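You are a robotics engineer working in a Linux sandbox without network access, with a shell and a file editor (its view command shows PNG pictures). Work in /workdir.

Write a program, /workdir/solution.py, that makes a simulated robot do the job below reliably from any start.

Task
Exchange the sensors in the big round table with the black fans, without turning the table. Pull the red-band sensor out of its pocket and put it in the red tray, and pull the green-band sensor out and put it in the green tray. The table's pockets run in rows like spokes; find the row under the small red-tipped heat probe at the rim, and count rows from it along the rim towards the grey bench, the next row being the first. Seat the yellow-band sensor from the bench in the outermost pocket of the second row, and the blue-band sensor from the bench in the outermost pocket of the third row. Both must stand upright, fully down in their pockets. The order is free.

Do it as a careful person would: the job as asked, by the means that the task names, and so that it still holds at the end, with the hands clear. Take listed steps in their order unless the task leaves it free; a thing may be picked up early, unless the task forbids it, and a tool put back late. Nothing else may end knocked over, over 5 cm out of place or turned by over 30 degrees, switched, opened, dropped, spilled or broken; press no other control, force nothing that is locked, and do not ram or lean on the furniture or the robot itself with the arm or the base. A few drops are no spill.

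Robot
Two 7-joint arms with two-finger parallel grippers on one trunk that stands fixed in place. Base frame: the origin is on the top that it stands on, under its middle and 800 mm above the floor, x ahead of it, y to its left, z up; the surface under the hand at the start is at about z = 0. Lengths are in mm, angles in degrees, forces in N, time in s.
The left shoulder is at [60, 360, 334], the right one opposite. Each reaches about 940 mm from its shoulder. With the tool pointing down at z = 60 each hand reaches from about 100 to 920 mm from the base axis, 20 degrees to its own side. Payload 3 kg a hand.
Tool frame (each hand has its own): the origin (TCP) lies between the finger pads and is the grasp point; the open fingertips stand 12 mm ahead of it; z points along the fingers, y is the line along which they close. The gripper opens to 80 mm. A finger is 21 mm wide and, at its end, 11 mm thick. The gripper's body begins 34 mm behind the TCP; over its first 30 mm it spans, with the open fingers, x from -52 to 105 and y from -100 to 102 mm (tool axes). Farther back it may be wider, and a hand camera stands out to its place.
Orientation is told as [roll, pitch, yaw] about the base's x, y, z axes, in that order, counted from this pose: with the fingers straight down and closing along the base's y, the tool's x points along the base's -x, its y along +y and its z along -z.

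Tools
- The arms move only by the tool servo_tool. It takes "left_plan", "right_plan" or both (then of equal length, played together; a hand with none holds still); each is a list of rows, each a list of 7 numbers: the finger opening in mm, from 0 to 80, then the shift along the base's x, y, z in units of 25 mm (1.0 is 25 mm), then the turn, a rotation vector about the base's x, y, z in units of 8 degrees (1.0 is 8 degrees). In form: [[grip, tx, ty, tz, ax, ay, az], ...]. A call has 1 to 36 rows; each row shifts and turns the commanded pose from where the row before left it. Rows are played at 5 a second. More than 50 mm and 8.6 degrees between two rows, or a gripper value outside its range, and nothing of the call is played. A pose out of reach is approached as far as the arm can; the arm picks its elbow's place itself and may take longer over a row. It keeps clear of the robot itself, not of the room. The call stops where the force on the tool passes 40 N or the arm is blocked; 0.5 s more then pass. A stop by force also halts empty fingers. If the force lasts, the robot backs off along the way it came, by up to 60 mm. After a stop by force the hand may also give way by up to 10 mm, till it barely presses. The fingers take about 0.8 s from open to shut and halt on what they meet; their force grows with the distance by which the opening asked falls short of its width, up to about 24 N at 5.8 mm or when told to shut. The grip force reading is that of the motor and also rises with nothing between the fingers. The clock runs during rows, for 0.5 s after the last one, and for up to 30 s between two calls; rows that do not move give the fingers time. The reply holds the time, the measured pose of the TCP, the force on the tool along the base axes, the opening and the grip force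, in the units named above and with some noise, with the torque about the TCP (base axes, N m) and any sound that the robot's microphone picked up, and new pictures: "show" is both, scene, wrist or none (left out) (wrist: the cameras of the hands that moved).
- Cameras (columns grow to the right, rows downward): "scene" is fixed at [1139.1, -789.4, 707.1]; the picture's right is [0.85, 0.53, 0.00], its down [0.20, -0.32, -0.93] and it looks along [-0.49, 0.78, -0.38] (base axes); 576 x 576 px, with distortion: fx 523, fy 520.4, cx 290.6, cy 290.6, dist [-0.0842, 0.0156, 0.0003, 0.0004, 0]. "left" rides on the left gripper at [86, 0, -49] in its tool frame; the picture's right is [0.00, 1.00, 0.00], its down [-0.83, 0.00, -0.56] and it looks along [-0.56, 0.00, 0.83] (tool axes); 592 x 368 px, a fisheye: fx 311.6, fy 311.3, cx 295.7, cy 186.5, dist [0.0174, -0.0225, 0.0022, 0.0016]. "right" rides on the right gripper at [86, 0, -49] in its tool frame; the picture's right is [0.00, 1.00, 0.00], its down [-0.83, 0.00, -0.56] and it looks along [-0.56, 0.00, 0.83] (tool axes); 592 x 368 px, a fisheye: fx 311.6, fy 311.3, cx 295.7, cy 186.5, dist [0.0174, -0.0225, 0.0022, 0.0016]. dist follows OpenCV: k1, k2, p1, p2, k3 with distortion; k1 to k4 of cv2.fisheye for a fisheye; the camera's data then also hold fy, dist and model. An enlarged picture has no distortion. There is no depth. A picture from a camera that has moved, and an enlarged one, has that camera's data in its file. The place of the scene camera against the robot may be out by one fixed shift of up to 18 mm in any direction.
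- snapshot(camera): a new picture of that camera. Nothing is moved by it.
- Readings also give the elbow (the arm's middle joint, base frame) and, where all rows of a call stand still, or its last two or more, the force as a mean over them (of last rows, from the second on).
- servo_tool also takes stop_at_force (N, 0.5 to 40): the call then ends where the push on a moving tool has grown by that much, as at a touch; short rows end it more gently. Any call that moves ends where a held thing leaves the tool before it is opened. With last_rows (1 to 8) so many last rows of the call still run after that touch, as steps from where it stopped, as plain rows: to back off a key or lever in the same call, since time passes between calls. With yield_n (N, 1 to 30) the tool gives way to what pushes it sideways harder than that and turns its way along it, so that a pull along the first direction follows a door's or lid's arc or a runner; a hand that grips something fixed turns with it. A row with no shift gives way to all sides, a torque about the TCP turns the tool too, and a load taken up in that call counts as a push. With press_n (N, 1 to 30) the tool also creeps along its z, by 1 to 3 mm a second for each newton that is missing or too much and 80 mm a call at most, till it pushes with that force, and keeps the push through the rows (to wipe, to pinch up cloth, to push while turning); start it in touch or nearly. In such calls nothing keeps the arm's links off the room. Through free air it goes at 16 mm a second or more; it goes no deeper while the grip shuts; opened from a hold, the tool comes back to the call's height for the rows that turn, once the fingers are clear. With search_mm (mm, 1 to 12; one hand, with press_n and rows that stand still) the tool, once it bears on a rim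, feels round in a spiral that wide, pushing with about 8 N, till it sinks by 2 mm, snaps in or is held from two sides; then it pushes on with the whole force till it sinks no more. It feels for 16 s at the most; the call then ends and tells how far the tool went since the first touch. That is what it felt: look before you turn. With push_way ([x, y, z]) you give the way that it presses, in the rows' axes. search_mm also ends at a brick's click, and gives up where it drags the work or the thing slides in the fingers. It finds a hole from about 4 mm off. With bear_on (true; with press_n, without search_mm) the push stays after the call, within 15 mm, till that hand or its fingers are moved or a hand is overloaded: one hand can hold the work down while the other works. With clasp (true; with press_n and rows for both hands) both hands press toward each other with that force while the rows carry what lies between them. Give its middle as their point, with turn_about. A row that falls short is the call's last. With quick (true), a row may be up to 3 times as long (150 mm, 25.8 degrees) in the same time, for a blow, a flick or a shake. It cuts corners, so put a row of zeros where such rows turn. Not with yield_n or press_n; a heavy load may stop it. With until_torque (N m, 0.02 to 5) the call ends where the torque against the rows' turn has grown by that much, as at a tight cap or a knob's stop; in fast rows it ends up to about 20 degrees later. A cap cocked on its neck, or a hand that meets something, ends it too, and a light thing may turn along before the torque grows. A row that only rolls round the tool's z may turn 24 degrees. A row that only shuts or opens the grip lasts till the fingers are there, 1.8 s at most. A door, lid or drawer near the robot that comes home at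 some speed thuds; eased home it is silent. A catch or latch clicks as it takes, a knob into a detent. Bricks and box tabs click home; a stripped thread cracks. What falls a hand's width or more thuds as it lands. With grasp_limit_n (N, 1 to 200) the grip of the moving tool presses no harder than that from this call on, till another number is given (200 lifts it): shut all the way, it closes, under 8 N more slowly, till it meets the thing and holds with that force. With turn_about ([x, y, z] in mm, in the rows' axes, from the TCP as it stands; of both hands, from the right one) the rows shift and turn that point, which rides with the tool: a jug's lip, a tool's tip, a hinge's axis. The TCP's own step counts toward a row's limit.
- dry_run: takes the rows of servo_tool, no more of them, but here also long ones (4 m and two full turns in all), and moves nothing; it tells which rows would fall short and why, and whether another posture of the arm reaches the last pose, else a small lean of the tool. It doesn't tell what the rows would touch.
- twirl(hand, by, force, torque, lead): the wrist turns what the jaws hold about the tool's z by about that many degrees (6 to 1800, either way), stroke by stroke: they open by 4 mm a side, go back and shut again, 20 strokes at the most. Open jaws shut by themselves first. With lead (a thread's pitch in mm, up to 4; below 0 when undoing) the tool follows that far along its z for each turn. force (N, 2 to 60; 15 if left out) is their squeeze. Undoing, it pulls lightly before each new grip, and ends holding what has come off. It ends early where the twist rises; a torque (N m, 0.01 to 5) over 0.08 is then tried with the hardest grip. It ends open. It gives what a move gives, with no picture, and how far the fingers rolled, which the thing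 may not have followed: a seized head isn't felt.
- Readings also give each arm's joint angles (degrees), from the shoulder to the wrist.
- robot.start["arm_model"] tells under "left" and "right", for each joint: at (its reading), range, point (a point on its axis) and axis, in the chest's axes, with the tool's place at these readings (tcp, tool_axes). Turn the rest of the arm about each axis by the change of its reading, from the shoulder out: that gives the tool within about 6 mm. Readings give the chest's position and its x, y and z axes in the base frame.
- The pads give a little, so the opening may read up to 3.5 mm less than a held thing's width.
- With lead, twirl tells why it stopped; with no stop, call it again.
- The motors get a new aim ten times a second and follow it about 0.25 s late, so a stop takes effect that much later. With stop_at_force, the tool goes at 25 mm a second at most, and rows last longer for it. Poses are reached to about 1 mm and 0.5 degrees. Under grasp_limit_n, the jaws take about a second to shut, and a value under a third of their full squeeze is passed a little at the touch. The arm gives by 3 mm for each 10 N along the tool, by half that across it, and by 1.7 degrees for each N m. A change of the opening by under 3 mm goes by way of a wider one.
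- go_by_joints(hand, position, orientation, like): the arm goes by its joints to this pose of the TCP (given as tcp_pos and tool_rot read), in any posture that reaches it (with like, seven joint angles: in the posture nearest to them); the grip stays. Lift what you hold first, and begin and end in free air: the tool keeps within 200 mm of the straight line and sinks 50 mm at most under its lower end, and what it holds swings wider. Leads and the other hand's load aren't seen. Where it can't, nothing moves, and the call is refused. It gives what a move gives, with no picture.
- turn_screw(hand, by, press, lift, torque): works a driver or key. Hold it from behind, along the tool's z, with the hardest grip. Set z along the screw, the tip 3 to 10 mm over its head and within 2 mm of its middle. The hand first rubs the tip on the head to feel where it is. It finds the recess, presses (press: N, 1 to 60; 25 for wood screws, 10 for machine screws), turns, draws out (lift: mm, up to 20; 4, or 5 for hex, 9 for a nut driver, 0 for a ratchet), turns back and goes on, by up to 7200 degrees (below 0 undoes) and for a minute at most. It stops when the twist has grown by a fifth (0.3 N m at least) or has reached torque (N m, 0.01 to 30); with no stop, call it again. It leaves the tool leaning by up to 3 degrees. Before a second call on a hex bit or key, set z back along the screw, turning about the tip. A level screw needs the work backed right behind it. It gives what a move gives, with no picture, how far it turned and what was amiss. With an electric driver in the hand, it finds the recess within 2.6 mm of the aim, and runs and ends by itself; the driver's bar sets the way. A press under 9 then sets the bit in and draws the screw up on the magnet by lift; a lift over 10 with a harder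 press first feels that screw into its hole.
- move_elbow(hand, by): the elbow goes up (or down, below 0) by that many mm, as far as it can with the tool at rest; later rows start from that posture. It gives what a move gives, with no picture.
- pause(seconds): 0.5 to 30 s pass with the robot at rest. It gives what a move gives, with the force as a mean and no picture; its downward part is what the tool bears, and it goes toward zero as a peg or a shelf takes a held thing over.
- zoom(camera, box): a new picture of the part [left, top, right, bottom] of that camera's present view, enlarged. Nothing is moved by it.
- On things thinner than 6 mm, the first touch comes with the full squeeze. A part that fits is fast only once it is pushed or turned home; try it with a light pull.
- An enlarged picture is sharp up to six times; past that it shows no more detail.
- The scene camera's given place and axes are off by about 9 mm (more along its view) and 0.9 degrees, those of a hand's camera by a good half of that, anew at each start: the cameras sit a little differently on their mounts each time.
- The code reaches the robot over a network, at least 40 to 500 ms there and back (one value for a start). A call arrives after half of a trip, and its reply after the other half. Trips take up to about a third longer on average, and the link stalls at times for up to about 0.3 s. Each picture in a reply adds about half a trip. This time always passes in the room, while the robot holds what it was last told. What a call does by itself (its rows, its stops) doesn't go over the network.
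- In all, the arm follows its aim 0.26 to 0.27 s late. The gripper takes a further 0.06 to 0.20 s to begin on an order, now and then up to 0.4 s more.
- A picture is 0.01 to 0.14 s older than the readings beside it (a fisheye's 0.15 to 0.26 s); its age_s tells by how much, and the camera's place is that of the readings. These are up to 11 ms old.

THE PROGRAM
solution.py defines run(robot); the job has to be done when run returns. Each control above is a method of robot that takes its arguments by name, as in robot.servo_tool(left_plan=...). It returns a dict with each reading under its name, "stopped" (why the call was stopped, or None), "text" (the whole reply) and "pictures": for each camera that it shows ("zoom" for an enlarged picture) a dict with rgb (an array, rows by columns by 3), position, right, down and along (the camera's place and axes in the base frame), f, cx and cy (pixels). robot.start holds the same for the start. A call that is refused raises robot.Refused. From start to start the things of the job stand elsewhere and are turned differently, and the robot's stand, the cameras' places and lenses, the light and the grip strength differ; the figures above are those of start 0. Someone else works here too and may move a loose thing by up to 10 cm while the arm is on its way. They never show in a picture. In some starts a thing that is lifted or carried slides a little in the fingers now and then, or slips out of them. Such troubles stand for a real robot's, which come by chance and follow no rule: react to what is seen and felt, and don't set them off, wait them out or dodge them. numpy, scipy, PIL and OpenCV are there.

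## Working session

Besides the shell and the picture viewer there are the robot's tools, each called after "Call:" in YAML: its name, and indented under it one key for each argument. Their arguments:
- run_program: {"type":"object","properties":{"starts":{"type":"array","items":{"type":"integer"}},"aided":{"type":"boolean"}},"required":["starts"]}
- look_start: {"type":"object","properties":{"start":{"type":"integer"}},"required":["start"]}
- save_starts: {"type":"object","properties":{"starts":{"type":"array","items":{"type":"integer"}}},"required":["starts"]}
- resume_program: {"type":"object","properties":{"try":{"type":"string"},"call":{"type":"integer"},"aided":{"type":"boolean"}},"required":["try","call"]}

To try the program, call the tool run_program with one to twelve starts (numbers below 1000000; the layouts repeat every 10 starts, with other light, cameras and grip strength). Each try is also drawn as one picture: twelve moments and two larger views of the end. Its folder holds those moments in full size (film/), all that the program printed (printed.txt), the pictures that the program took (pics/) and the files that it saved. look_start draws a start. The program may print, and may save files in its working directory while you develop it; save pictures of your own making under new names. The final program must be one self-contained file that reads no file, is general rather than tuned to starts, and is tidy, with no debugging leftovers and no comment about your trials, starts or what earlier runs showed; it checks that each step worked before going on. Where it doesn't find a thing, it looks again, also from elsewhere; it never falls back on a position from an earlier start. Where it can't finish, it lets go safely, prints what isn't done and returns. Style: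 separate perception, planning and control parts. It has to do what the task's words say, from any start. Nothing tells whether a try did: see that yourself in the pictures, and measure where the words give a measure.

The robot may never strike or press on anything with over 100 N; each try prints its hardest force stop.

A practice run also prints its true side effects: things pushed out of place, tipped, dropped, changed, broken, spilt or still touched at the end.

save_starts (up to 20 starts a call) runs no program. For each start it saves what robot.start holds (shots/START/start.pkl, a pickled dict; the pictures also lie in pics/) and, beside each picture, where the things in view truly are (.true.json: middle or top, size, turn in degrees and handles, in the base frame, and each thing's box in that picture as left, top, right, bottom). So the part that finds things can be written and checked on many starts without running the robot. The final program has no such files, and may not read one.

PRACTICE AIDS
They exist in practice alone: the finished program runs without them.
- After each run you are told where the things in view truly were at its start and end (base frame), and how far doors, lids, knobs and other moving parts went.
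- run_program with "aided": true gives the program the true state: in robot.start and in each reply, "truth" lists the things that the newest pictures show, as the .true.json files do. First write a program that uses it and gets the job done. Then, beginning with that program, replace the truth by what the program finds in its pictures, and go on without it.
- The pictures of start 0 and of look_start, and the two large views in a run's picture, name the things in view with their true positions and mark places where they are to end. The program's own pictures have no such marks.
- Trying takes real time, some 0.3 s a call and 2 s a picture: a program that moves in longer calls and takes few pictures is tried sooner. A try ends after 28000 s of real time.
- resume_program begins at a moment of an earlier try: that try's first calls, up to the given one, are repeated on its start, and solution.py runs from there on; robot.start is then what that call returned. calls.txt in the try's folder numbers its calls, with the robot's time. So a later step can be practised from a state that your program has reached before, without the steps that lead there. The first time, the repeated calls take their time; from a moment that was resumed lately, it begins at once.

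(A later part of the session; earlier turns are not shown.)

Call:
run_program:
  starts: [140,141,142,143,144,145,146,147,148,149]

```text
start 140: the program ran to its end; ended at 352 s after 175 calls; force stops 0; side effects: none; picture: runs/031_start140/film.png
truly, at the start (base frame, mm): red-band sensor middle [961.0, 304.0, 142.0], turned -41.0 degrees; red sorting tray middle [551.0, 79.0, 16.0], turned 38.0 degrees; green-band sensor middle [819.0, 521.0, 142.0], turned -70.0 degrees; green sorting tray middle [131.0, 170.0, 15.0], turned -67.0 degrees; yellow-band sensor middle [359.0, 236.0, 18.0], turned -78.0 degrees; fifth outer pocket top [901.0, 367.0, 124.0], turned -142.0 degrees; blue-band sensor middle [396.0, 187.0, 18.0], turned 65.0 degrees; fourth outer pocket top [853.0, 440.0, 124.0], turned -152.0 degrees; main switch middle [518.0, -30.0, 65.0], turned to 90.0 degrees (shut 0.0, open 90.0); fan switch middle [518.0, -95.0, 65.0], turned to 0.0 degrees (shut 0.0, open 120.0); belt switch middle [518.0, -163.0, 65.0], turned to 0.0 degrees (shut -50.0, open 50.0); table direction switch middle [518.0, -230.0, 65.0], turned to 0.0 degrees (shut 0.0, open 90.0); reset button middle [579.0, -235.0, 57.0], slid to -0.0 (shut 0.0, open 4.0); bench scale middle [335.0, -85.0, 9.0], turned -90.0 degrees; index button middle [518.0, -287.0, 57.0], slid to -0.0 (shut 0.0, open 4.0); emergency stop button middle [600.0, -310.0, 80.0], slid to 0.0 (shut 0.0, open 8.0)
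truly, at the end (base frame, mm): red-band sensor middle [540.0, 83.0, 11.0], turned 17.0 degrees; red sorting tray middle [551.0, 79.0, 16.0], turned 38.0 degrees; green-band sensor middle [130.0, 172.0, 22.0], turned 69.0 degrees; green sorting tray middle [131.0, 170.0, 15.0], turned -67.0 degrees; yellow-band sensor middle [901.0, 367.0, 142.0], turned 129.0 degrees; fifth outer pocket top [901.0, 367.0, 124.0], turned -142.0 degrees; blue-band sensor middle [853.0, 440.0, 142.0], turned -62.0 degrees; fourth outer pocket top [853.0, 440.0, 124.0], turned -152.0 degrees; tester contact arm middle [442.0, -392.0, 99.0], turned to 150.0 degrees (shut 0.0, open 150.0); home button middle [518.0, -333.0, 57.0], slid to -0.0 (shut 0.0, open 4.0); test button middle [442.0, -528.0, 42.0], slid to -0.0 (shut 0.0, open 4.0); work carrier middle [279.0, -320.0, 37.0], turned -90.0 degrees; sensor tester middle [460.0, -485.0, 46.0], turned -90.0 degrees; index button middle [518.0, -287.0, 57.0], slid to -0.0 (shut 0.0, open 4.0); emergency stop button middle [600.0, -310.0, 80.0], slid to 0.0 (shut 0.0, open 8.0); table direction switch middle [518.0, -230.0, 65.0], turned to 0.0 degrees (shut 0.0, open 90.0)
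truly, parts that move: main switch turns from 0 (shut) to 90 (open) degrees: 90 at the start, 90 to 90 on the way, 90 at the end; fan switch turns from 0 (shut) to 120 (open) degrees: 0 at the start, 0 to 0 on the way, 0 at the end; belt switch turns from -50 (shut) to 50 (open) degrees: 0 at the start, 0 to 0 on the way, 0 at the end; table direction switch turns from 0 (shut) to 90 (open) degrees: 0 at the start, 0 to 0 on the way, 0 at the end; reset button slides from 0 (shut) to 4 (open) mm: -0 at the start, -0 to -0 on the way, -0 at the end; index button slides from 0 (shut) to 4 (open) mm: -0 at the start, -0 to -0 on the way, -0 at the end; emergency stop button slides from 0 (shut) to 8 (open) mm: 0 at the start, 0 to 0 on the way, 0 at the end; tester contact arm turns from 0 (shut) to 150 (open) degrees: 150 at the start, 150 to 150 on the way, 150 at the end
Done: red-band sensor in its tray.
Done: green-band sensor in its tray.
Done: yellow-band sensor seated in row 2.
Done: blue-band sensor seated in row 3.

start 141: the program ran to its end; ended at 351 s after 191 calls; force stops 0; side effects: none; picture: runs/031_start141/film.png
truly, at the start (base frame, mm): red-band sensor middle [961.0, 304.0, 142.0], turned -41.0 degrees; red sorting tray middle [389.0, 123.0, 15.0], turned 100.0 degrees; green-band sensor middle [819.0, 521.0, 142.0], turned -70.0 degrees; green sorting tray middle [157.0, 7.0, 15.0], turned 87.0 degrees; yellow-band sensor middle [583.0, 355.0, 18.0], turned -32.0 degrees; fifth outer pocket top [901.0, 367.0, 124.0], turned -142.0 degrees; blue-band sensor middle [605.0, 230.0, 18.0], turned 18.0 degrees; fourth outer pocket top [853.0, 440.0, 124.0], turned -152.0 degrees; main switch middle [518.0, -30.0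, 65.0], turned to 90.0 degrees (shut 0.0, open 90.0); fan switch middle [518.0, -95.0, 65.0], turned to 0.0 degrees (shut 0.0, open 120.0); belt switch middle [518.0, -163.0, 65.0], turned to 0.0 degrees (shut -50.0, open 50.0); bench scale middle [335.0, -85.0, 9.0], turned -90.0 degrees; table direction switch middle [518.0, -230.0, 65.0], turned to 0.0 degrees (shut 0.0, open 90.0)
truly, at the end (base frame, mm): red-band sensor middle [396.0, 128.0, 10.0], turned -106.0 degrees; red sorting tray middle [389.0, 122.0, 15.0], turned 100.0 degrees; green-band sensor middle [152.0, 8.0, 10.0], turned -107.0 degrees; green sorting tray middle [157.0, 7.0, 15.0], turned 87.0 degrees; yellow-band sensor middle [901.0, 367.0, 142.0], turned 128.0 degrees; fifth outer pocket top [901.0, 367.0, 124.0], turned -142.0 degrees; blue-band sensor middle [854.0, 441.0, 142.0], turned -62.0 degrees; fourth outer pocket top [853.0, 440.0, 124.0], turned -152.0 degrees; tester contact arm middle [442.0, -392.0, 99.0], turned to 150.0 degrees (shut 0.0, open 150.0); home button middle [518.0, -333.0, 57.0], slid to -0.0 (shut 0.0, open 4.0); test button middle [442.0, -528.0, 42.0], slid to -0.0 (shut 0.0, open 4.0); work carrier middle [279.0, -320.0, 37.0], turned -90.0 degrees; sensor tester middle [460.0, -485.0, 46.0], turned -90.0 degrees; index button middle [518.0, -287.0, 57.0], slid to -0.0 (shut 0.0, open 4.0); emergency stop button middle [600.0, -310.0, 80.0], slid to 0.0 (shut 0.0, open 8.0); table direction switch middle [518.0, -230.0, 65.0], turned to 0.0 degrees (shut 0.0, open 90.0)
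truly, parts that move: main switch turns from 0 (shut) to 90 (open) degrees: 90 at the start, 90 to 90 on the way, 90 at the end; fan switch turns from 0 (shut) to 120 (open) degrees: 0 at the start, 0 to 0 on the way, 0 at the end; belt switch turns from -50 (shut) to 50 (open) degrees: 0 at the start, 0 to 0 on the way, 0 at the end; table direction switch turns from 0 (shut) to 90 (open) degrees: 0 at the start, 0 to 0 on the way, 0 at the end; tester contact arm turns from 0 (shut) to 150 (open) degrees: 150 at the start, 150 to 150 on the way, 150 at the end; home button slides from 0 (shut) to 4 (open) mm: -0 at the start, -0 to -0 on the way, -0 at the end; test button slides from 0 (shut) to 4 (open) mm: -0 at the start, -0 to -0 on the way, -0 at the end; index button slides from 0 (shut) to 4 (open) mm: -0 at the start, -0 to -0 on the way, -0 at the end
Done: red-band sensor in its tray.
Done: green-band sensor in its tray.
Done: yellow-band sensor seated in row 2.
Done: blue-band sensor seated in row 3.

start 142: the program ran to its end; ended at 373 s after 199 calls; force stops 0; side effects: none; picture: runs/031_start142/film.png
truly, at the start (base frame, mm): red-band sensor middle [961.0, 254.0, 142.0], turned -41.0 degrees; red sorting tray middle [567.0, 112.0, 15.0], turned 132.0 degrees; green-band sensor middle [820.0, 471.0, 142.0], turned -70.0 degrees; green sorting tray middle [345.0, 35.0, 15.0], turned -90.0 degrees; yellow-band sensor middle [412.0, 76.0, 18.0], turned 150.0 degrees; fifth outer pocket top [901.0, 317.0, 124.0], turned -142.0 degrees; blue-band sensor middle [398.0, 170.0, 18.0], turned -105.0 degrees; fourth outer pocket top [853.0, 390.0, 124.0], turned -152.0 degrees; main switch middle [518.0, -80.0, 65.0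], turned to 90.0 degrees (shut 0.0, open 90.0); fan switch middle [518.0, -145.0, 65.0], turned to 0.0 degrees (shut 0.0, open 120.0); belt switch middle [518.0, -213.0, 65.0], turned to 0.0 degrees (shut -50.0, open 50.0); work carrier middle [560.0, 741.0, 93.0], turned -155.0 degrees; table direction switch middle [518.0, -280.0, 65.0], turned to 0.0 degrees (shut 0.0, open 90.0); reset button middle [579.0, -285.0, 57.0], slid to -0.0 (shut 0.0, open 4.0); bench scale middle [335.0, -135.0, 9.0], turned -90.0 degrees; pocket bar middle [315.0, 320.0, 6.0], turned -90.0 degrees
truly, at the end (base frame, mm): red-band sensor middle [567.0, 113.0, 10.0], turned -27.0 degrees; red sorting tray middle [567.0, 112.0, 15.0], turned 132.0 degrees; green-band sensor middle [353.0, 31.0, 10.0], turned 60.0 degrees; green sorting tray middle [346.0, 34.0, 15.0], turned -90.0 degrees; yellow-band sensor middle [900.0, 318.0, 142.0], turned -51.0 degrees; fifth outer pocket top [901.0, 317.0, 124.0], turned -142.0 degrees; blue-band sensor middle [853.0, 391.0, 142.0], turned 118.0 degrees; fourth outer pocket top [853.0, 390.0, 124.0], turned -152.0 degrees; tester contact arm middle [442.0, -442.0, 99.0], turned to 150.0 degrees (shut 0.0, open 150.0); home button middle [518.0, -383.0, 57.0], slid to -0.0 (shut 0.0, open 4.0); index button middle [518.0, -337.0, 57.0], slid to -0.0 (shut 0.0, open 4.0); work carrier middle [279.0, -370.0, 37.0], turned -90.0 degrees; table direction switch middle [518.0, -280.0, 65.0], turned to 0.0 degrees (shut 0.0, open 90.0); emergency stop button middle [600.0, -360.0, 80.0], slid to 0.0 (shut 0.0, open 8.0); test button middle [442.0, -578.0, 42.0], slid to -0.0 (shut 0.0, open 4.0); dusting brush middle [410.0, -342.0, 8.0], turned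 -90.0 degrees
truly, parts that move: main switch turns from 0 (shut) to 90 (open) degrees: 90 at the start, 90 to 90 on the way, 90 at the end; fan switch turns from 0 (shut) to 120 (open) degrees: 0 at the start, 0 to 0 on the way, 0 at the end; belt switch turns from -50 (shut) to 50 (open) degrees: 0 at the start, 0 to 0 on the way, 0 at the end; table direction switch turns from 0 (shut) to 90 (open) degrees: 0 at the start, 0 to 0 on the way, 0 at the end; reset button slides from 0 (shut) to 4 (open) mm: -0 at the start, -0 to -0 on the way, -0 at the end; tester contact arm turns from 0 (shut) to 150 (open) degrees: 150 at the start, 150 to 150 on the way, 150 at the end; home button slides from 0 (shut) to 4 (open) mm: -0 at the start, -0 to -0 on the way, -0 at the end; index button slides from 0 (shut) to 4 (open) mm: -0 at the start, -0 to -0 on the way, -0 at the end
yellow-band sensor: it has to be taken hold of in another way
Done: red-band sensor in its tray.
Done: green-band sensor in its tray.
Done: yellow-band sensor seated in row 2.
Done: blue-band sensor seated in row 3.

start 143: the program ran to its end; ended at 327 s after 178 calls; force stops 0; side effects: none; picture: runs/031_start143/film.png
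truly, at the start (base frame, mm): red-band sensor middle [961.0, 354.0, 142.0], turned -41.0 degrees; red sorting tray middle [443.0, 214.0, 15.0], turned -166.0 degrees; green-band sensor middle [819.0, 571.0, 142.0], turned -70.0 degrees; green sorting tray middle [120.0, 127.0, 15.0], turned -159.0 degrees; yellow-band sensor middle [367.0, 550.0, 18.0], turned 54.0 degrees; fifth outer pocket top [901.0, 417.0, 124.0], turned -142.0 degrees; blue-band sensor middle [536.0, 491.0, 18.0], turned 95.0 degrees; fourth outer pocket top [853.0, 490.0, 124.0], turned -152.0 degrees; main switch middle [518.0, 20.0, 65.0], turned to 90.0 degrees (shut 0.0, open 90.0); fan switch middle [518.0, -45.0, 65.0], turned to 0.0 degrees (shut 0.0, open 120.0); belt switch middle [518.0, -113.0, 65.0], turned to 0.0 degrees (shut -50.0, open 50.0); table direction switch middle [518.0, -180.0, 65.0], turned to 0.0 degrees (shut 0.0, open 90.0); reset button middle [579.0, -185.0, 57.0], slid to -0.0 (shut 0.0, open 4.0); emergency stop button middle [600.0, -260.0, 80.0], slid to 0.0 (shut 0.0, open 8.0); index button middle [518.0, -237.0, 57.0], slid to -0.0 (shut 0.0, open 4.0); bench scale middle [335.0, -35.0, 9.0], turned -90.0 degrees
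truly, at the end (base frame, mm): red-band sensor middle [443.0, 218.0, 10.0], turned 164.0 degrees; red sorting tray middle [443.0, 214.0, 15.0], turned -166.0 degrees; green-band sensor middle [125.0, 118.0, 22.0], turned 38.0 degrees; green sorting tray middle [120.0, 127.0, 15.0], turned -159.0 degrees; yellow-band sensor middle [901.0, 419.0, 142.0], turned -52.0 degrees; fifth outer pocket top [901.0, 417.0, 124.0], turned -142.0 degrees; blue-band sensor middle [853.0, 490.0, 142.0], turned -62.0 degrees; fourth outer pocket top [853.0, 490.0, 124.0], turned -152.0 degrees; tester contact arm middle [442.0, -342.0, 99.0], turned to 150.0 degrees (shut 0.0, open 150.0); test button middle [442.0, -478.0, 42.0], slid to -0.0 (shut 0.0, open 4.0); sensor tester middle [460.0, -435.0, 46.0], turned -90.0 degrees; home button middle [518.0, -283.0, 57.0], slid to -0.0 (shut 0.0, open 4.0); work carrier middle [279.0, -270.0, 37.0], turned -90.0 degrees; index button middle [518.0, -237.0, 57.0], slid to -0.0 (shut 0.0, open 4.0); emergency stop button middle [600.0, -260.0, 80.0], slid to 0.0 (shut 0.0, open 8.0); folded cleaning cloth middle [290.0, -500.0, 8.0], turned -90.0 degrees
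truly, parts that move: main switch turns from 0 (shut) to 90 (open) degrees: 90 at the start, 90 to 90 on the way, 90 at the end; fan switch turns from 0 (shut) to 120 (open) degrees: 0 at the start, 0 to 0 on the way, 0 at the end; belt switch turns from -50 (shut) to 50 (open) degrees: 0 at the start, 0 to 0 on the way, 0 at the end; table direction switch turns from 0 (shut) to 90 (open) degrees: 0 at the start, 0 to 0 on the way, 0 at the end; reset button slides from 0 (shut) to 4 (open) mm: -0 at the start, -0 to -0 on the way, -0 at the end; emergency stop button slides from 0 (shut) to 8 (open) mm: 0 at the start, 0 to 0 on the way, 0 at the end; index button slides from 0 (shut) to 4 (open) mm: -0 at the start, -0 to -0 on the way, -0 at the end; tester contact arm turns from 0 (shut) to 150 (open) degrees: 150 at the start, 150 to 150 on the way, 150 at the end
Done: red-band sensor in its tray.
Done: green-band sensor in its tray.
Done: yellow-band sensor seated in row 2.
Done: blue-band sensor seated in row 3.

start 144: the program ran to its end; ended at 397 s after 188 calls; force stops 0; side effects: none; picture: runs/031_start144/film.png
truly, at the start (base frame, mm): red-band sensor middle [961.0, 304.0, 142.0], turned -41.0 degrees; red sorting tray middle [524.0, 119.0, 15.0], turned 47.0 degrees; green-band sensor middle [820.0, 521.0, 142.0], turned -70.0 degrees; green sorting tray middle [375.0, 199.0, 15.0], turned 8.0 degrees; yellow-band sensor middle [628.0, 206.0, 18.0], turned -5.0 degrees; fifth outer pocket top [901.0, 367.0, 124.0], turned -142.0 degrees; blue-band sensor middle [415.0, 297.0, 18.0], turned 133.0 degrees; fourth outer pocket top [853.0, 440.0, 124.0], turned -152.0 degrees; main switch middle [518.0, -30.0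, 65.0], turned to 90.0 degrees (shut 0.0, open 90.0); fan switch middle [518.0, -95.0, 65.0], turned to 0.0 degrees (shut 0.0, open 120.0); belt switch middle [518.0, -163.0, 65.0], turned to 0.0 degrees (shut -50.0, open 50.0)
truly, at the end (base frame, mm): red-band sensor middle [523.0, 112.0, 10.0], turned 23.0 degrees; red sorting tray middle [524.0, 119.0, 15.0], turned 47.0 degrees; green-band sensor middle [377.0, 196.0, 10.0], turned 38.0 degrees; green sorting tray middle [375.0, 199.0, 15.0], turned 8.0 degrees; yellow-band sensor middle [901.0, 367.0, 142.0], turned 129.0 degrees; fifth outer pocket top [901.0, 367.0, 124.0], turned -142.0 degrees; blue-band sensor middle [852.0, 440.0, 142.0], turned -62.0 degrees; fourth outer pocket top [853.0, 440.0, 124.0], turned -152.0 degrees; tester contact arm middle [442.0, -392.0, 99.0], turned to 150.0 degrees (shut 0.0, open 150.0); home button middle [518.0, -333.0, 57.0], slid to -0.0 (shut 0.0, open 4.0); test button middle [442.0, -528.0, 42.0], slid to -0.0 (shut 0.0, open 4.0); work carrier middle [279.0, -320.0, 37.0], turned -90.0 degrees; index button middle [518.0, -287.0, 57.0], slid to -0.0 (shut 0.0, open 4.0); sensor tester middle [460.0, -485.0, 46.0], turned -90.0 degrees; emergency stop button middle [600.0, -310.0, 80.0], slid to 0.0 (shut 0.0, open 8.0); table direction switch middle [518.0, -230.0, 65.0], turned to 0.0 degrees (shut 0.0, open 90.0)
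truly, parts that move: main switch turns from 0 (shut) to 90 (open) degrees: 90 at the start, 90 to 90 on the way, 90 at the end; fan switch turns from 0 (shut) to 120 (open) degrees: 0 at the start, 0 to 0 on the way, 0 at the end; belt switch turns from -50 (shut) to 50 (open) degrees: 0 at the start, 0 to 0 on the way, 0 at the end; tester contact arm turns from 0 (shut) to 150 (open) degrees: 150 at the start, 150 to 150 on the way, 150 at the end; home button slides from 0 (shut) to 4 (open) mm: -0 at the start, -0 to -0 on the way, -0 at the end; test button slides from 0 (shut) to 4 (open) mm: -0 at the start, -0 to -0 on the way, -0 at the end; index button slides from 0 (shut) to 4 (open) mm: -0 at the start, -0 to -0 on the way, -0 at the end; emergency stop button slides from 0 (shut) to 8 (open) mm: 0 at the start, 0 to 0 on the way, 0 at the end
Done: red-band sensor in its tray.
Done: green-band sensor in its tray.
Done: yellow-band sensor seated in row 2.
Done: blue-band sensor seated in row 3.

start 145: the program ran to its end; ended at 376 s after 208 calls; force stops 0; side effects: none; picture: runs/031_start145/film.png
truly, at the start (base frame, mm): red-band sensor middle [961.0, 204.0, 142.0], turned -41.0 degrees; red sorting tray middle [481.0, 125.0, 15.0], turned 82.0 degrees; green-band sensor middle [819.0, 421.0, 142.0], turned -70.0 degrees; green sorting tray middle [379.0, -21.0, 15.0], turned 151.0 degrees; yellow-band sensor middle [418.0, 370.0, 18.0], turned -160.0 degrees; fifth outer pocket top [901.0, 267.0, 124.0], turned -142.0 degrees; blue-band sensor middle [443.0, 232.0, 18.0], turned 27.0 degrees; fourth outer pocket top [853.0, 340.0, 124.0], turned -152.0 degrees; main switch middle [518.0, -130.0, 65.0],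 turned to 90.0 degrees (shut 0.0, open 90.0); fan switch middle [518.0, -195.0, 65.0], turned to 0.0 degrees (shut 0.0, open 120.0); work carrier middle [560.0, 692.0, 93.0], turned -155.0 degrees; belt switch middle [518.0, -263.0, 65.0], turned to 0.0 degrees (shut -50.0, open 50.0); table direction switch middle [518.0, -330.0, 65.0], turned to 0.0 degrees (shut 0.0, open 90.0); reset button middle [579.0, -335.0, 57.0], slid to -0.0 (shut 0.0, open 4.0)
truly, at the end (base frame, mm): red-band sensor middle [490.0, 120.0, 10.0], turned 72.0 degrees; red sorting tray middle [481.0, 125.0, 15.0], turned 82.0 degrees; green-band sensor middle [385.0, -18.0, 10.0], turned 121.0 degrees; green sorting tray middle [379.0, -21.0, 15.0], turned 151.0 degrees; yellow-band sensor middle [901.0, 266.0, 142.0], turned 129.0 degrees; fifth outer pocket top [901.0, 267.0, 124.0], turned -142.0 degrees; blue-band sensor middle [854.0, 341.0, 142.0], turned -62.0 degrees; fourth outer pocket top [853.0, 340.0, 124.0], turned -152.0 degrees; tester contact arm middle [442.0, -492.0, 99.0], turned to 150.0 degrees (shut 0.0, open 150.0); home button middle [518.0, -433.0, 57.0], slid to -0.0 (shut 0.0, open 4.0); index button middle [518.0, -387.0, 57.0], slid to -0.0 (shut 0.0, open 4.0); table direction switch middle [518.0, -330.0, 65.0], turned to 0.0 degrees (shut 0.0, open 90.0); work carrier middle [279.0, -420.0, 37.0], turned -90.0 degrees; emergency stop button middle [600.0, -410.0, 80.0], slid to 0.0 (shut 0.0, open 8.0); work carrier middle [560.0, 692.0, 93.0], turned -155.0 degrees; belt switch middle [518.0, -263.0, 65.0], turned to 0.0 degrees (shut -50.0, open 50.0)
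truly, parts that move: main switch turns from 0 (shut) to 90 (open) degrees: 90 at the start, 90 to 90 on the way, 90 at the end; fan switch turns from 0 (shut) to 120 (open) degrees: 0 at the start, 0 to 0 on the way, 0 at the end; belt switch turns from -50 (shut) to 50 (open) degrees: 0 at the start, 0 to 0 on the way, 0 at the end; table direction switch turns from 0 (shut) to 90 (open) degrees: 0 at the start, 0 to 0 on the way, 0 at the end; reset button slides from 0 (shut) to 4 (open) mm: -0 at the start, -0 to -0 on the way, -0 at the end; tester contact arm turns from 0 (shut) to 150 (open) degrees: 150 at the start, 150 to 150 on the way, 150 at the end; home button slides from 0 (shut) to 4 (open) mm: -0 at the start, -0 to -0 on the way, -0 at the end; index button slides from 0 (shut) to 4 (open) mm: -0 at the start, -0 to -0 on the way, -0 at the end
green-band sensor: the arm can't get to its place
green-band sensor: there is no room to take hold of it
Done: red-band sensor in its tray.
Done: green-band sensor in its tray.
Done: yellow-band sensor seated in row 2.
Done: blue-band sensor seated in row 3.

start 146: the program ran to its end; ended at 458 s after 227 calls; force stops 0; side effects: none; picture: runs/031_start146/film.png
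truly, at the start (base frame, mm): red-band sensor middle [961.0, 204.0, 142.0], turned -41.0 degrees; red sorting tray middle [479.0, 17.0, 15.0], turned -128.0 degrees; green-band sensor middle [819.0, 421.0, 142.0], turned -70.0 degrees; green sorting tray middle [427.0, 177.0, 15.0], turned -52.0 degrees; yellow-band sensor middle [523.0, 247.0, 18.0], turned 100.0 degrees; fifth outer pocket top [901.0, 267.0, 124.0], turned -142.0 degrees; blue-band sensor middle [582.0, 242.0, 18.0], turned -21.0 degrees; fourth outer pocket top [853.0, 340.0, 124.0], turned -152.0 degrees; main switch middle [518.0, -130.0, 65.0], turned to 90.0 degrees (shut 0.0, open 90.0); fan switch middle [518.0, -195.0, 65.0], turned to 0.0 degrees (shut 0.0, open 120.0); belt switch middle [518.0, -263.0, 65.0], turned to 0.0 degrees (shut -50.0, open 50.0); work carrier middle [560.0, 691.0, 93.0], turned -155.0 degrees
truly, at the end (base frame, mm): red-band sensor middle [483.0, 11.0, 18.0], turned -108.0 degrees; red sorting tray middle [479.0, 16.0, 15.0], turned -128.0 degrees; green-band sensor middle [418.0, 176.0, 10.0], turned -82.0 degrees; green sorting tray middle [427.0, 177.0, 15.0], turned -52.0 degrees; yellow-band sensor middle [900.0, 267.0, 142.0], turned 129.0 degrees; fifth outer pocket top [901.0, 267.0, 124.0], turned -142.0 degrees; blue-band sensor middle [853.0, 340.0, 142.0], turned 118.0 degrees; fourth outer pocket top [853.0, 340.0, 124.0], turned -152.0 degrees; tester contact arm middle [442.0, -492.0, 99.0], turned to 150.0 degrees (shut 0.0, open 150.0); home button middle [518.0, -433.0, 57.0], slid to -0.0 (shut 0.0, open 4.0); index button middle [518.0, -387.0, 57.0], slid to -0.0 (shut 0.0, open 4.0); table direction switch middle [518.0, -330.0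, 65.0], turned to 0.0 degrees (shut 0.0, open 90.0); work carrier middle [279.0, -420.0, 37.0], turned -90.0 degrees; emergency stop button middle [600.0, -410.0, 80.0], slid to 0.0 (shut 0.0, open 8.0); belt switch middle [518.0, -263.0, 65.0], turned to 0.0 degrees (shut -50.0, open 50.0); dusting brush middle [410.0, -392.0, 8.0], turned -90.0 degrees
truly, parts that move: main switch turns from 0 (shut) to 90 (open) degrees: 90 at the start, 90 to 90 on the way, 90 at the end; fan switch turns from 0 (shut) to 120 (open) degrees: 0 at the start, 0 to 0 on the way, 0 at the end; belt switch turns from -50 (shut) to 50 (open) degrees: 0 at the start, 0 to 0 on the way, 0 at the end; tester contact arm turns from 0 (shut) to 150 (open) degrees: 150 at the start, 150 to 150 on the way, 150 at the end; home button slides from 0 (shut) to 4 (open) mm: -0 at the start, -0 to -0 on the way, -0 at the end; index button slides from 0 (shut) to 4 (open) mm: -0 at the start, -0 to -0 on the way, -0 at the end; table direction switch turns from 0 (shut) to 90 (open) degrees: 0 at the start, 0 to 0 on the way, 0 at the end; emergency stop button slides from 0 (shut) to 8 (open) mm: 0 at the start, 0 to 0 on the way, 0 at the end
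yellow-band sensor: it has to be taken hold of in another way
Done: red-band sensor in its tray.
Done: green-band sensor in its tray.
Done: yellow-band sensor seated in row 2.
Done: blue-band sensor seated in row 3.

start 147: the program ran to its end; ended at 324 s after 181 calls; force stops 0; side effects: none; picture: runs/031_start147/film.png
truly, at the start (base frame, mm): red-band sensor middle [961.0, 354.0, 142.0], turned -41.0 degrees; red sorting tray middle [547.0, 133.0, 16.0], turned -149.0 degrees; green-band sensor middle [819.0, 571.0, 142.0], turned -70.0 degrees; green sorting tray middle [115.0, 159.0, 15.0], turned 113.0 degrees; yellow-band sensor middle [349.0, 222.0, 18.0], turned -42.0 degrees; fifth outer pocket top [901.0, 417.0, 124.0], turned -142.0 degrees; blue-band sensor middle [326.0, 562.0, 18.0], turned 5.0 degrees; fourth outer pocket top [853.0, 490.0, 124.0], turned -152.0 degrees; main switch middle [518.0, 20.0, 65.0], turned to 90.0 degrees (shut 0.0, open 90.0); fan switch middle [518.0, -45.0, 65.0], turned to 0.0 degrees (shut 0.0, open 120.0); belt switch middle [518.0, -113.0, 65.0], turned to 0.0 degrees (shut -50.0, open 50.0); table direction switch middle [518.0, -180.0, 65.0], turned to 0.0 degrees (shut 0.0, open 90.0); reset button middle [579.0, -185.0, 57.0], slid to -0.0 (shut 0.0, open 4.0); emergency stop button middle [600.0, -260.0, 80.0], slid to 0.0 (shut 0.0, open 8.0)
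truly, at the end (base frame, mm): red-band sensor middle [543.0, 131.0, 11.0], turned 9.0 degrees; red sorting tray middle [547.0, 133.0, 16.0], turned -149.0 degrees; green-band sensor middle [114.0, 161.0, 22.0], turned 83.0 degrees; green sorting tray middle [115.0, 159.0, 15.0], turned 113.0 degrees; yellow-band sensor middle [900.0, 417.0, 142.0], turned 128.0 degrees; fifth outer pocket top [901.0, 417.0, 124.0], turned -142.0 degrees; blue-band sensor middle [853.0, 491.0, 142.0], turned 118.0 degrees; fourth outer pocket top [853.0, 490.0, 124.0], turned -152.0 degrees; tester contact arm middle [442.0, -342.0, 99.0], turned to 150.0 degrees (shut 0.0, open 150.0); test button middle [442.0, -478.0, 42.0], slid to -0.0 (shut 0.0, open 4.0); sensor tester middle [460.0, -435.0, 46.0], turned -90.0 degrees; home button middle [518.0, -283.0, 57.0], slid to -0.0 (shut 0.0, open 4.0); work carrier middle [279.0, -270.0, 37.0], turned -90.0 degrees; index button middle [518.0, -237.0, 57.0], slid to -0.0 (shut 0.0, open 4.0); emergency stop button middle [600.0, -260.0, 80.0], slid to 0.0 (shut 0.0, open 8.0); folded cleaning cloth middle [290.0, -500.0, 8.0], turned -90.0 degrees
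truly, parts that move: main switch turns from 0 (shut) to 90 (open) degrees: 90 at the start, 90 to 90 on the way, 90 at the end; fan switch turns from 0 (shut) to 120 (open) degrees: 0 at the start, 0 to 0 on the way, 0 at the end; belt switch turns from -50 (shut) to 50 (open) degrees: 0 at the start, 0 to 0 on the way, 0 at the end; table direction switch turns from 0 (shut) to 90 (open) degrees: 0 at the start, 0 to 0 on the way, 0 at the end; reset button slides from 0 (shut) to 4 (open) mm: -0 at the start, -0 to -0 on the way, -0 at the end; emergency stop button slides from 0 (shut) to 8 (open) mm: 0 at the start, 0 to 0 on the way, 0 at the end; tester contact arm turns from 0 (shut) to 150 (open) degrees: 150 at the start, 150 to 150 on the way, 150 at the end; test button slides from 0 (shut) to 4 (open) mm: -0 at the start, -0 to -0 on the way, -0 at the end
Done: red-band sensor in its tray.
Done: green-band sensor in its tray.
Done: yellow-band sensor seated in row 2.
Done: blue-band sensor seated in row 3.

start 148: the program ran to its end; ended at 382 s after 184 calls; force stops 0; side effects: none; picture: runs/031_start148/film.png
truly, at the start (base frame, mm): red-band sensor middle [911.0, 304.0, 142.0], turned -41.0 degrees; red sorting tray middle [489.0, 159.0, 15.0], turned 135.0 degrees; green-band sensor middle [770.0, 521.0, 142.0], turned -70.0 degrees; green sorting tray middle [289.0, 191.0, 15.0], turned 93.0 degrees; yellow-band sensor middle [535.0, 408.0, 18.0], turned -83.0 degrees; fifth outer pocket top [851.0, 367.0, 124.0], turned -142.0 degrees; blue-band sensor middle [565.0, 333.0, 18.0], turned 143.0 degrees; fourth outer pocket top [803.0, 440.0, 124.0], turned -152.0 degrees; main switch middle [468.0, -30.0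, 65.0], turned to 90.0 degrees (shut 0.0, open 90.0); fan switch middle [468.0, -95.0, 65.0], turned to 0.0 degrees (shut 0.0, open 120.0); belt switch middle [468.0, -163.0, 65.0], turned to 0.0 degrees (shut -50.0, open 50.0); pocket bar middle [265.0, 370.0, 6.0], turned -90.0 degrees; work carrier middle [510.0, 791.0, 93.0], turned -155.0 degrees; table direction switch middle [468.0, -230.0, 65.0], turned to 0.0 degrees (shut 0.0, open 90.0); reset button middle [529.0, -235.0, 57.0], slid to -0.0 (shut 0.0, open 4.0)
truly, at the end (base frame, mm): red-band sensor middle [488.0, 164.0, 10.0], turned -14.0 degrees; red sorting tray middle [489.0, 159.0, 15.0], turned 135.0 degrees; green-band sensor middle [294.0, 192.0, 22.0], turned 79.0 degrees; green sorting tray middle [289.0, 191.0, 15.0], turned 93.0 degrees; yellow-band sensor middle [851.0, 367.0, 142.0], turned 129.0 degrees; fifth outer pocket top [851.0, 367.0, 124.0], turned -142.0 degrees; blue-band sensor middle [803.0, 440.0, 142.0], turned 118.0 degrees; fourth outer pocket top [803.0, 440.0, 124.0], turned -152.0 degrees; tester contact arm middle [392.0, -392.0, 99.0], turned to 150.0 degrees (shut 0.0, open 150.0); home button middle [468.0, -333.0, 57.0], slid to -0.0 (shut 0.0, open 4.0); emergency stop button middle [550.0, -310.0, 80.0], slid to 0.0 (shut 0.0, open 8.0); index button middle [468.0, -287.0, 57.0], slid to -0.0 (shut 0.0, open 4.0); test button middle [392.0, -528.0, 42.0], slid to -0.0 (shut 0.0, open 4.0); sensor tester middle [410.0, -485.0, 46.0], turned -90.0 degrees; table direction switch middle [468.0, -230.0, 65.0], turned to 0.0 degrees (shut 0.0, open 90.0); work carrier middle [229.0, -320.0, 37.0], turned -90.0 degrees
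truly, parts that move: main switch turns from 0 (shut) to 90 (open) degrees: 90 at the start, 90 to 90 on the way, 90 at the end; fan switch turns from 0 (shut) to 120 (open) degrees: 0 at the start, 0 to 0 on the way, 0 at the end; belt switch turns from -50 (shut) to 50 (open) degrees: 0 at the start, 0 to 0 on the way, 0 at the end; table direction switch turns from 0 (shut) to 90 (open) degrees: 0 at the start, 0 to 0 on the way, 0 at the end; reset button slides from 0 (shut) to 4 (open) mm: -0 at the start, -0 to -0 on the way, -0 at the end; tester contact arm turns from 0 (shut) to 150 (open) degrees: 150 at the start, 150 to 150 on the way, 150 at the end; home button slides from 0 (shut) to 4 (open) mm: -0 at the start, -0 to -0 on the way, -0 at the end; emergency stop button slides from 0 (shut) to 8 (open) mm: 0 at the start, 0 to 0 on the way, 0 at the end
Done: red-band sensor in its tray.
Done: green-band sensor in its tray.
Done: yellow-band sensor seated in row 2.
Done: blue-band sensor seated in row 3.

start 149: the program ran to its end; ended at 400 s after 202 calls; force stops 0; side effects: none; picture: runs/031_start149/film.png
truly, at the start (base frame, mm): red-band sensor middle [938.0, 266.0, 138.0], turned -127.0 degrees; red sorting tray middle [619.0, 201.0, 15.0], turned 106.0 degrees; green-band sensor middle [820.0, 471.0, 142.0], turned -70.0 degrees; green sorting tray middle [376.0, 113.0, 15.0], turned -88.0 degrees; yellow-band sensor middle [415.0, 250.0, 18.0], turned 138.0 degrees; fifth outer pocket top [901.0, 317.0, 124.0], turned -142.0 degrees; blue-band sensor middle [396.0, 289.0, 18.0], turned -17.0 degrees; fourth outer pocket top [853.0, 390.0, 124.0], turned -152.0 degrees; main switch middle [518.0, -80.0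, 65.0], turned to 90.0 degrees (shut 0.0, open 90.0); fan switch middle [518.0, -145.0, 65.0], turned to 0.0 degrees (shut 0.0, open 120.0); belt switch middle [518.0, -213.0, 65.0], turned to 0.0 degrees (shut -50.0, open 50.0); work carrier middle [560.0, 741.0, 93.0], turned -155.0 degrees; table direction switch middle [518.0, -280.0, 65.0], turned to 0.0 degrees (shut 0.0, open 90.0); pocket bar middle [315.0, 320.0, 6.0], turned -90.0 degrees; bench scale middle [335.0, -135.0, 9.0], turned -90.0 degrees; reset button middle [579.0, -285.0, 57.0], slid to -0.0 (shut 0.0, open 4.0)
truly, at the end (base frame, mm): red-band sensor middle [612.0, 205.0, 18.0], turned 172.0 degrees; red sorting tray middle [619.0, 201.0, 15.0], turned 106.0 degrees; green-band sensor middle [365.0, 115.0, 10.0], turned -102.0 degrees; green sorting tray middle [376.0, 113.0, 15.0], turned -88.0 degrees; yellow-band sensor middle [902.0, 317.0, 142.0], turned -51.0 degrees; fifth outer pocket top [901.0, 317.0, 124.0], turned -142.0 degrees; blue-band sensor middle [854.0, 391.0, 142.0], turned 118.0 degrees; fourth outer pocket top [853.0, 390.0, 124.0], turned -152.0 degrees; tester contact arm middle [442.0, -442.0, 99.0], turned to 150.0 degrees (shut 0.0, open 150.0); home button middle [518.0, -383.0, 57.0], slid to -0.0 (shut 0.0, open 4.0); index button middle [518.0, -337.0, 57.0], slid to -0.0 (shut 0.0, open 4.0); work carrier middle [279.0, -370.0, 37.0], turned -90.0 degrees; table direction switch middle [518.0, -280.0, 65.0], turned to 0.0 degrees (shut 0.0, open 90.0); emergency stop button middle [600.0, -360.0, 80.0], slid to 0.0 (shut 0.0, open 8.0); work carrier middle [560.0, 741.0, 93.0], turned -155.0 degrees; test button middle [442.0, -578.0, 42.0], slid to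 -0.0 (shut 0.0, open 4.0)
truly, parts that move: main switch turns from 0 (shut) to 90 (open) degrees: 90 at the start, 90 to 90 on the way, 90 at the end; fan switch turns from 0 (shut) to 120 (open) degrees: 0 at the start, 0 to 0 on the way, 0 at the end; belt switch turns from -50 (shut) to 50 (open) degrees: 0 at the start, 0 to 0 on the way, 0 at the end; table direction switch turns from 0 (shut) to 90 (open) degrees: 0 at the start, 0 to 0 on the way, 0 at the end; reset button slides from 0 (shut) to 4 (open) mm: -0 at the start, -0 to -0 on the way, -0 at the end; tester contact arm turns from 0 (shut) to 150 (open) degrees: 150 at the start, 150 to 150 on the way, 150 at the end; home button slides from 0 (shut) to 4 (open) mm: -0 at the start, -0 to -0 on the way, -0 at the end; index button slides from 0 (shut) to 4 (open) mm: -0 at the start, -0 to -0 on the way, -0 at the end
Done: red-band sensor in its tray.
Done: green-band sensor in its tray.
Done: yellow-band sensor seated in row 2.
Done: blue-band sensor seated in row 3.
```

```bash
cd /workdir && cat src/*.py | cmp - solution.py && cmp solution.py dev/final_v2.py && echo same && wc solution.py && ls runs | tail -15 && ls runs/031_start145 && cat runs/031_start145/printed.txt && cat runs/031_start145/calls.txt | cut -c1-200 | head -150
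```

```text
same
 1909 10309 90471 solution.py
030_start127
030_start128
030_start129
030_start132
030_start139
031_start140
031_start141
031_start142
031_start143
031_start144
031_start145
031_start146
031_start147
031_start148
031_start149
calls.txt
film
film.png
pics
printed.txt
solution.py
green-band sensor: the arm can't get to its place
green-band sensor: there is no room to take hold of it
Done: red-band sensor in its tray.
Done: green-band sensor in its tray.
Done: yellow-band sensor seated in row 2.
Done: blue-band sensor seated in row 3.
1 3.9 s servo_tool
2 5.9 s go_by_joints
3 7.4 s servo_tool
4 7.6 s snapshot
5 10.9 s zoom
6 11.4 s zoom
7 13.6 s go_by_joints
8 15.1 s servo_tool
9 15.2 s snapshot
10 17.5 s zoom
11 18.0 s zoom
12 18.6 s zoom
13 22.4 s go_by_joints
14 23.9 s servo_tool
15 24.0 s snapshot
16 27.1 s zoom
17 27.7 s zoom
18 30.2 s go_by_joints
19 31.7 s servo_tool
20 31.9 s snapshot
21 35.9 s zoom
22 37.9 s go_by_joints
23 39.3 s servo_tool
24 39.5 s snapshot
25 42.1 s zoom
26 46.3 s go_by_joints
27 47.8 s servo_tool
28 47.9 s snapshot
29 50.7 s zoom
30 51.4 s zoom
31 54.8 s go_by_joints
32 56.3 s servo_tool
33 56.5 s snapshot
34 59.4 s zoom
35 60.0 s zoom
36 60.7 s zoom
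37 63.8 s go_by_joints
38 65.2 s servo_tool
39 65.4 s snapshot
40 70.5 s zoom
41 73.2 s go_by_joints
42 74.7 s servo_tool
43 74.8 s snapshot
44 78.4 s zoom
45 78.9 s zoom
46 80.8 s go_by_joints
47 82.3 s servo_tool
48 82.4 s snapshot
49 84.7 s zoom
50 85.2 s zoom
51 85.7 s zoom
52 88.1 s go_by_joints
53 90.4 s servo_tool
54 90.5 s snapshot
55 93.7 s zoom
56 94.4 s zoom
57 95.0 s zoom
58 100.1 s go_by_joints
59 101.6 s servo_tool
60 101.7 s snapshot
61 103.5 s zoom
62 104.2 s zoom
63 104.9 s zoom
64 123.1 s go_by_joints
65 124.5 s go_by_joints
66 126.3 s servo_tool
67 126.5 s snapshot
68 127.9 s zoom
69 128.4 s zoom
70 131.2 s servo_tool
71 131.4 s snapshot
72 131.6 s zoom
73 135.8 s servo_tool
74 137.5 s servo_tool
75 139.0 s servo_tool
76 141.1 s servo_tool
77 145.8 s go_by_joints
78 147.3 s servo_tool
79 147.4 s snapshot
80 153.5 s servo_tool
81 157.2 s servo_tool
82 158.9 s servo_tool
83 161.0 s servo_tool
84 162.4 s servo_tool
85 162.6 s snapshot
86 163.0 s zoom
87 172.3 s go_by_joints
88 174.3 s servo_tool
89 174.5 s snapshot
90 175.8 s zoom
91 176.3 s zoom
92 176.8 s zoom
93 179.9 s servo_tool
94 180.0 s snapshot
95 180.3 s zoom
96 184.5 s servo_tool
97 186.6 s servo_tool
98 188.1 s servo_tool
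99 190.3 s servo_tool
100 196.3 s go_by_joints
101 197.8 s servo_tool
102 197.9 s snapshot
103 203.9 s servo_tool
104 207.9 s servo_tool
105 209.4 s servo_tool
106 211.1 s servo_tool
107 213.2 s servo_tool
108 214.7 s servo_tool
109 218.0 s servo_tool
110 221.6 s go_by_joints
111 223.1 s servo_tool
112 223.3 s snapshot
113 224.6 s zoom
114 225.0 s zoom
115 228.3 s servo_tool
116 228.4 s snapshot
117 228.7 s zoom
118 232.9 s servo_tool
119 234.8 s servo_tool
120 236.3 s servo_tool
121 238.5 s servo_tool
122 238.7 s snapshot
123 238.9 s zoom
124 242.9 s go_by_joints
125 244.4 s servo_tool
126 244.6 s snapshot
127 244.8 s zoom
128 246.4 s zoom
129 250.5 s servo_tool
130 251.8 s servo_tool
131 254.1 s servo_tool
132 256.1 s servo_tool
133 258.2 s servo_tool
134 259.7 s servo_tool
135 259.9 s snapshot
136 260.1 s zoom
137 260.9 s zoom
138 266.6 s go_by_joints
139 268.1 s servo_tool
140 268.3 s snapshot
141 270.0 s zoom
142 270.8 s zoom
143 274.1 s servo_tool
144 274.2 s snapshot
145 274.5 s zoom
146 278.7 s servo_tool
147 280.6 s servo_tool
148 282.1 s servo_tool
149 284.4 s servo_tool
150 284.5 s snapshot
```

```bash
cd /workdir && wc -l src/*.py && python3 dev/lint.py; grep -n "can't get to its place\|no room to take hold" src/*.py
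```

```text
  175 src/00_head.py
  135 src/10_camera.py
  330 src/12_sensor.py
  123 src/14_table.py
   80 src/16_bench.py
   88 src/20_arm.py
  353 src/22_plan.py
  215 src/30_control.py
  410 src/40_job.py
 1909 total
unused run
unused numpy
no doc: []
1910
src/30_control.py:126:            raise Trouble(f"the arm was stopped: {why}") if why else DeadEnd("the arm can't get to its place")
src/40_job.py:270:                raise DeadEnd("there is no room to take hold of it")
```

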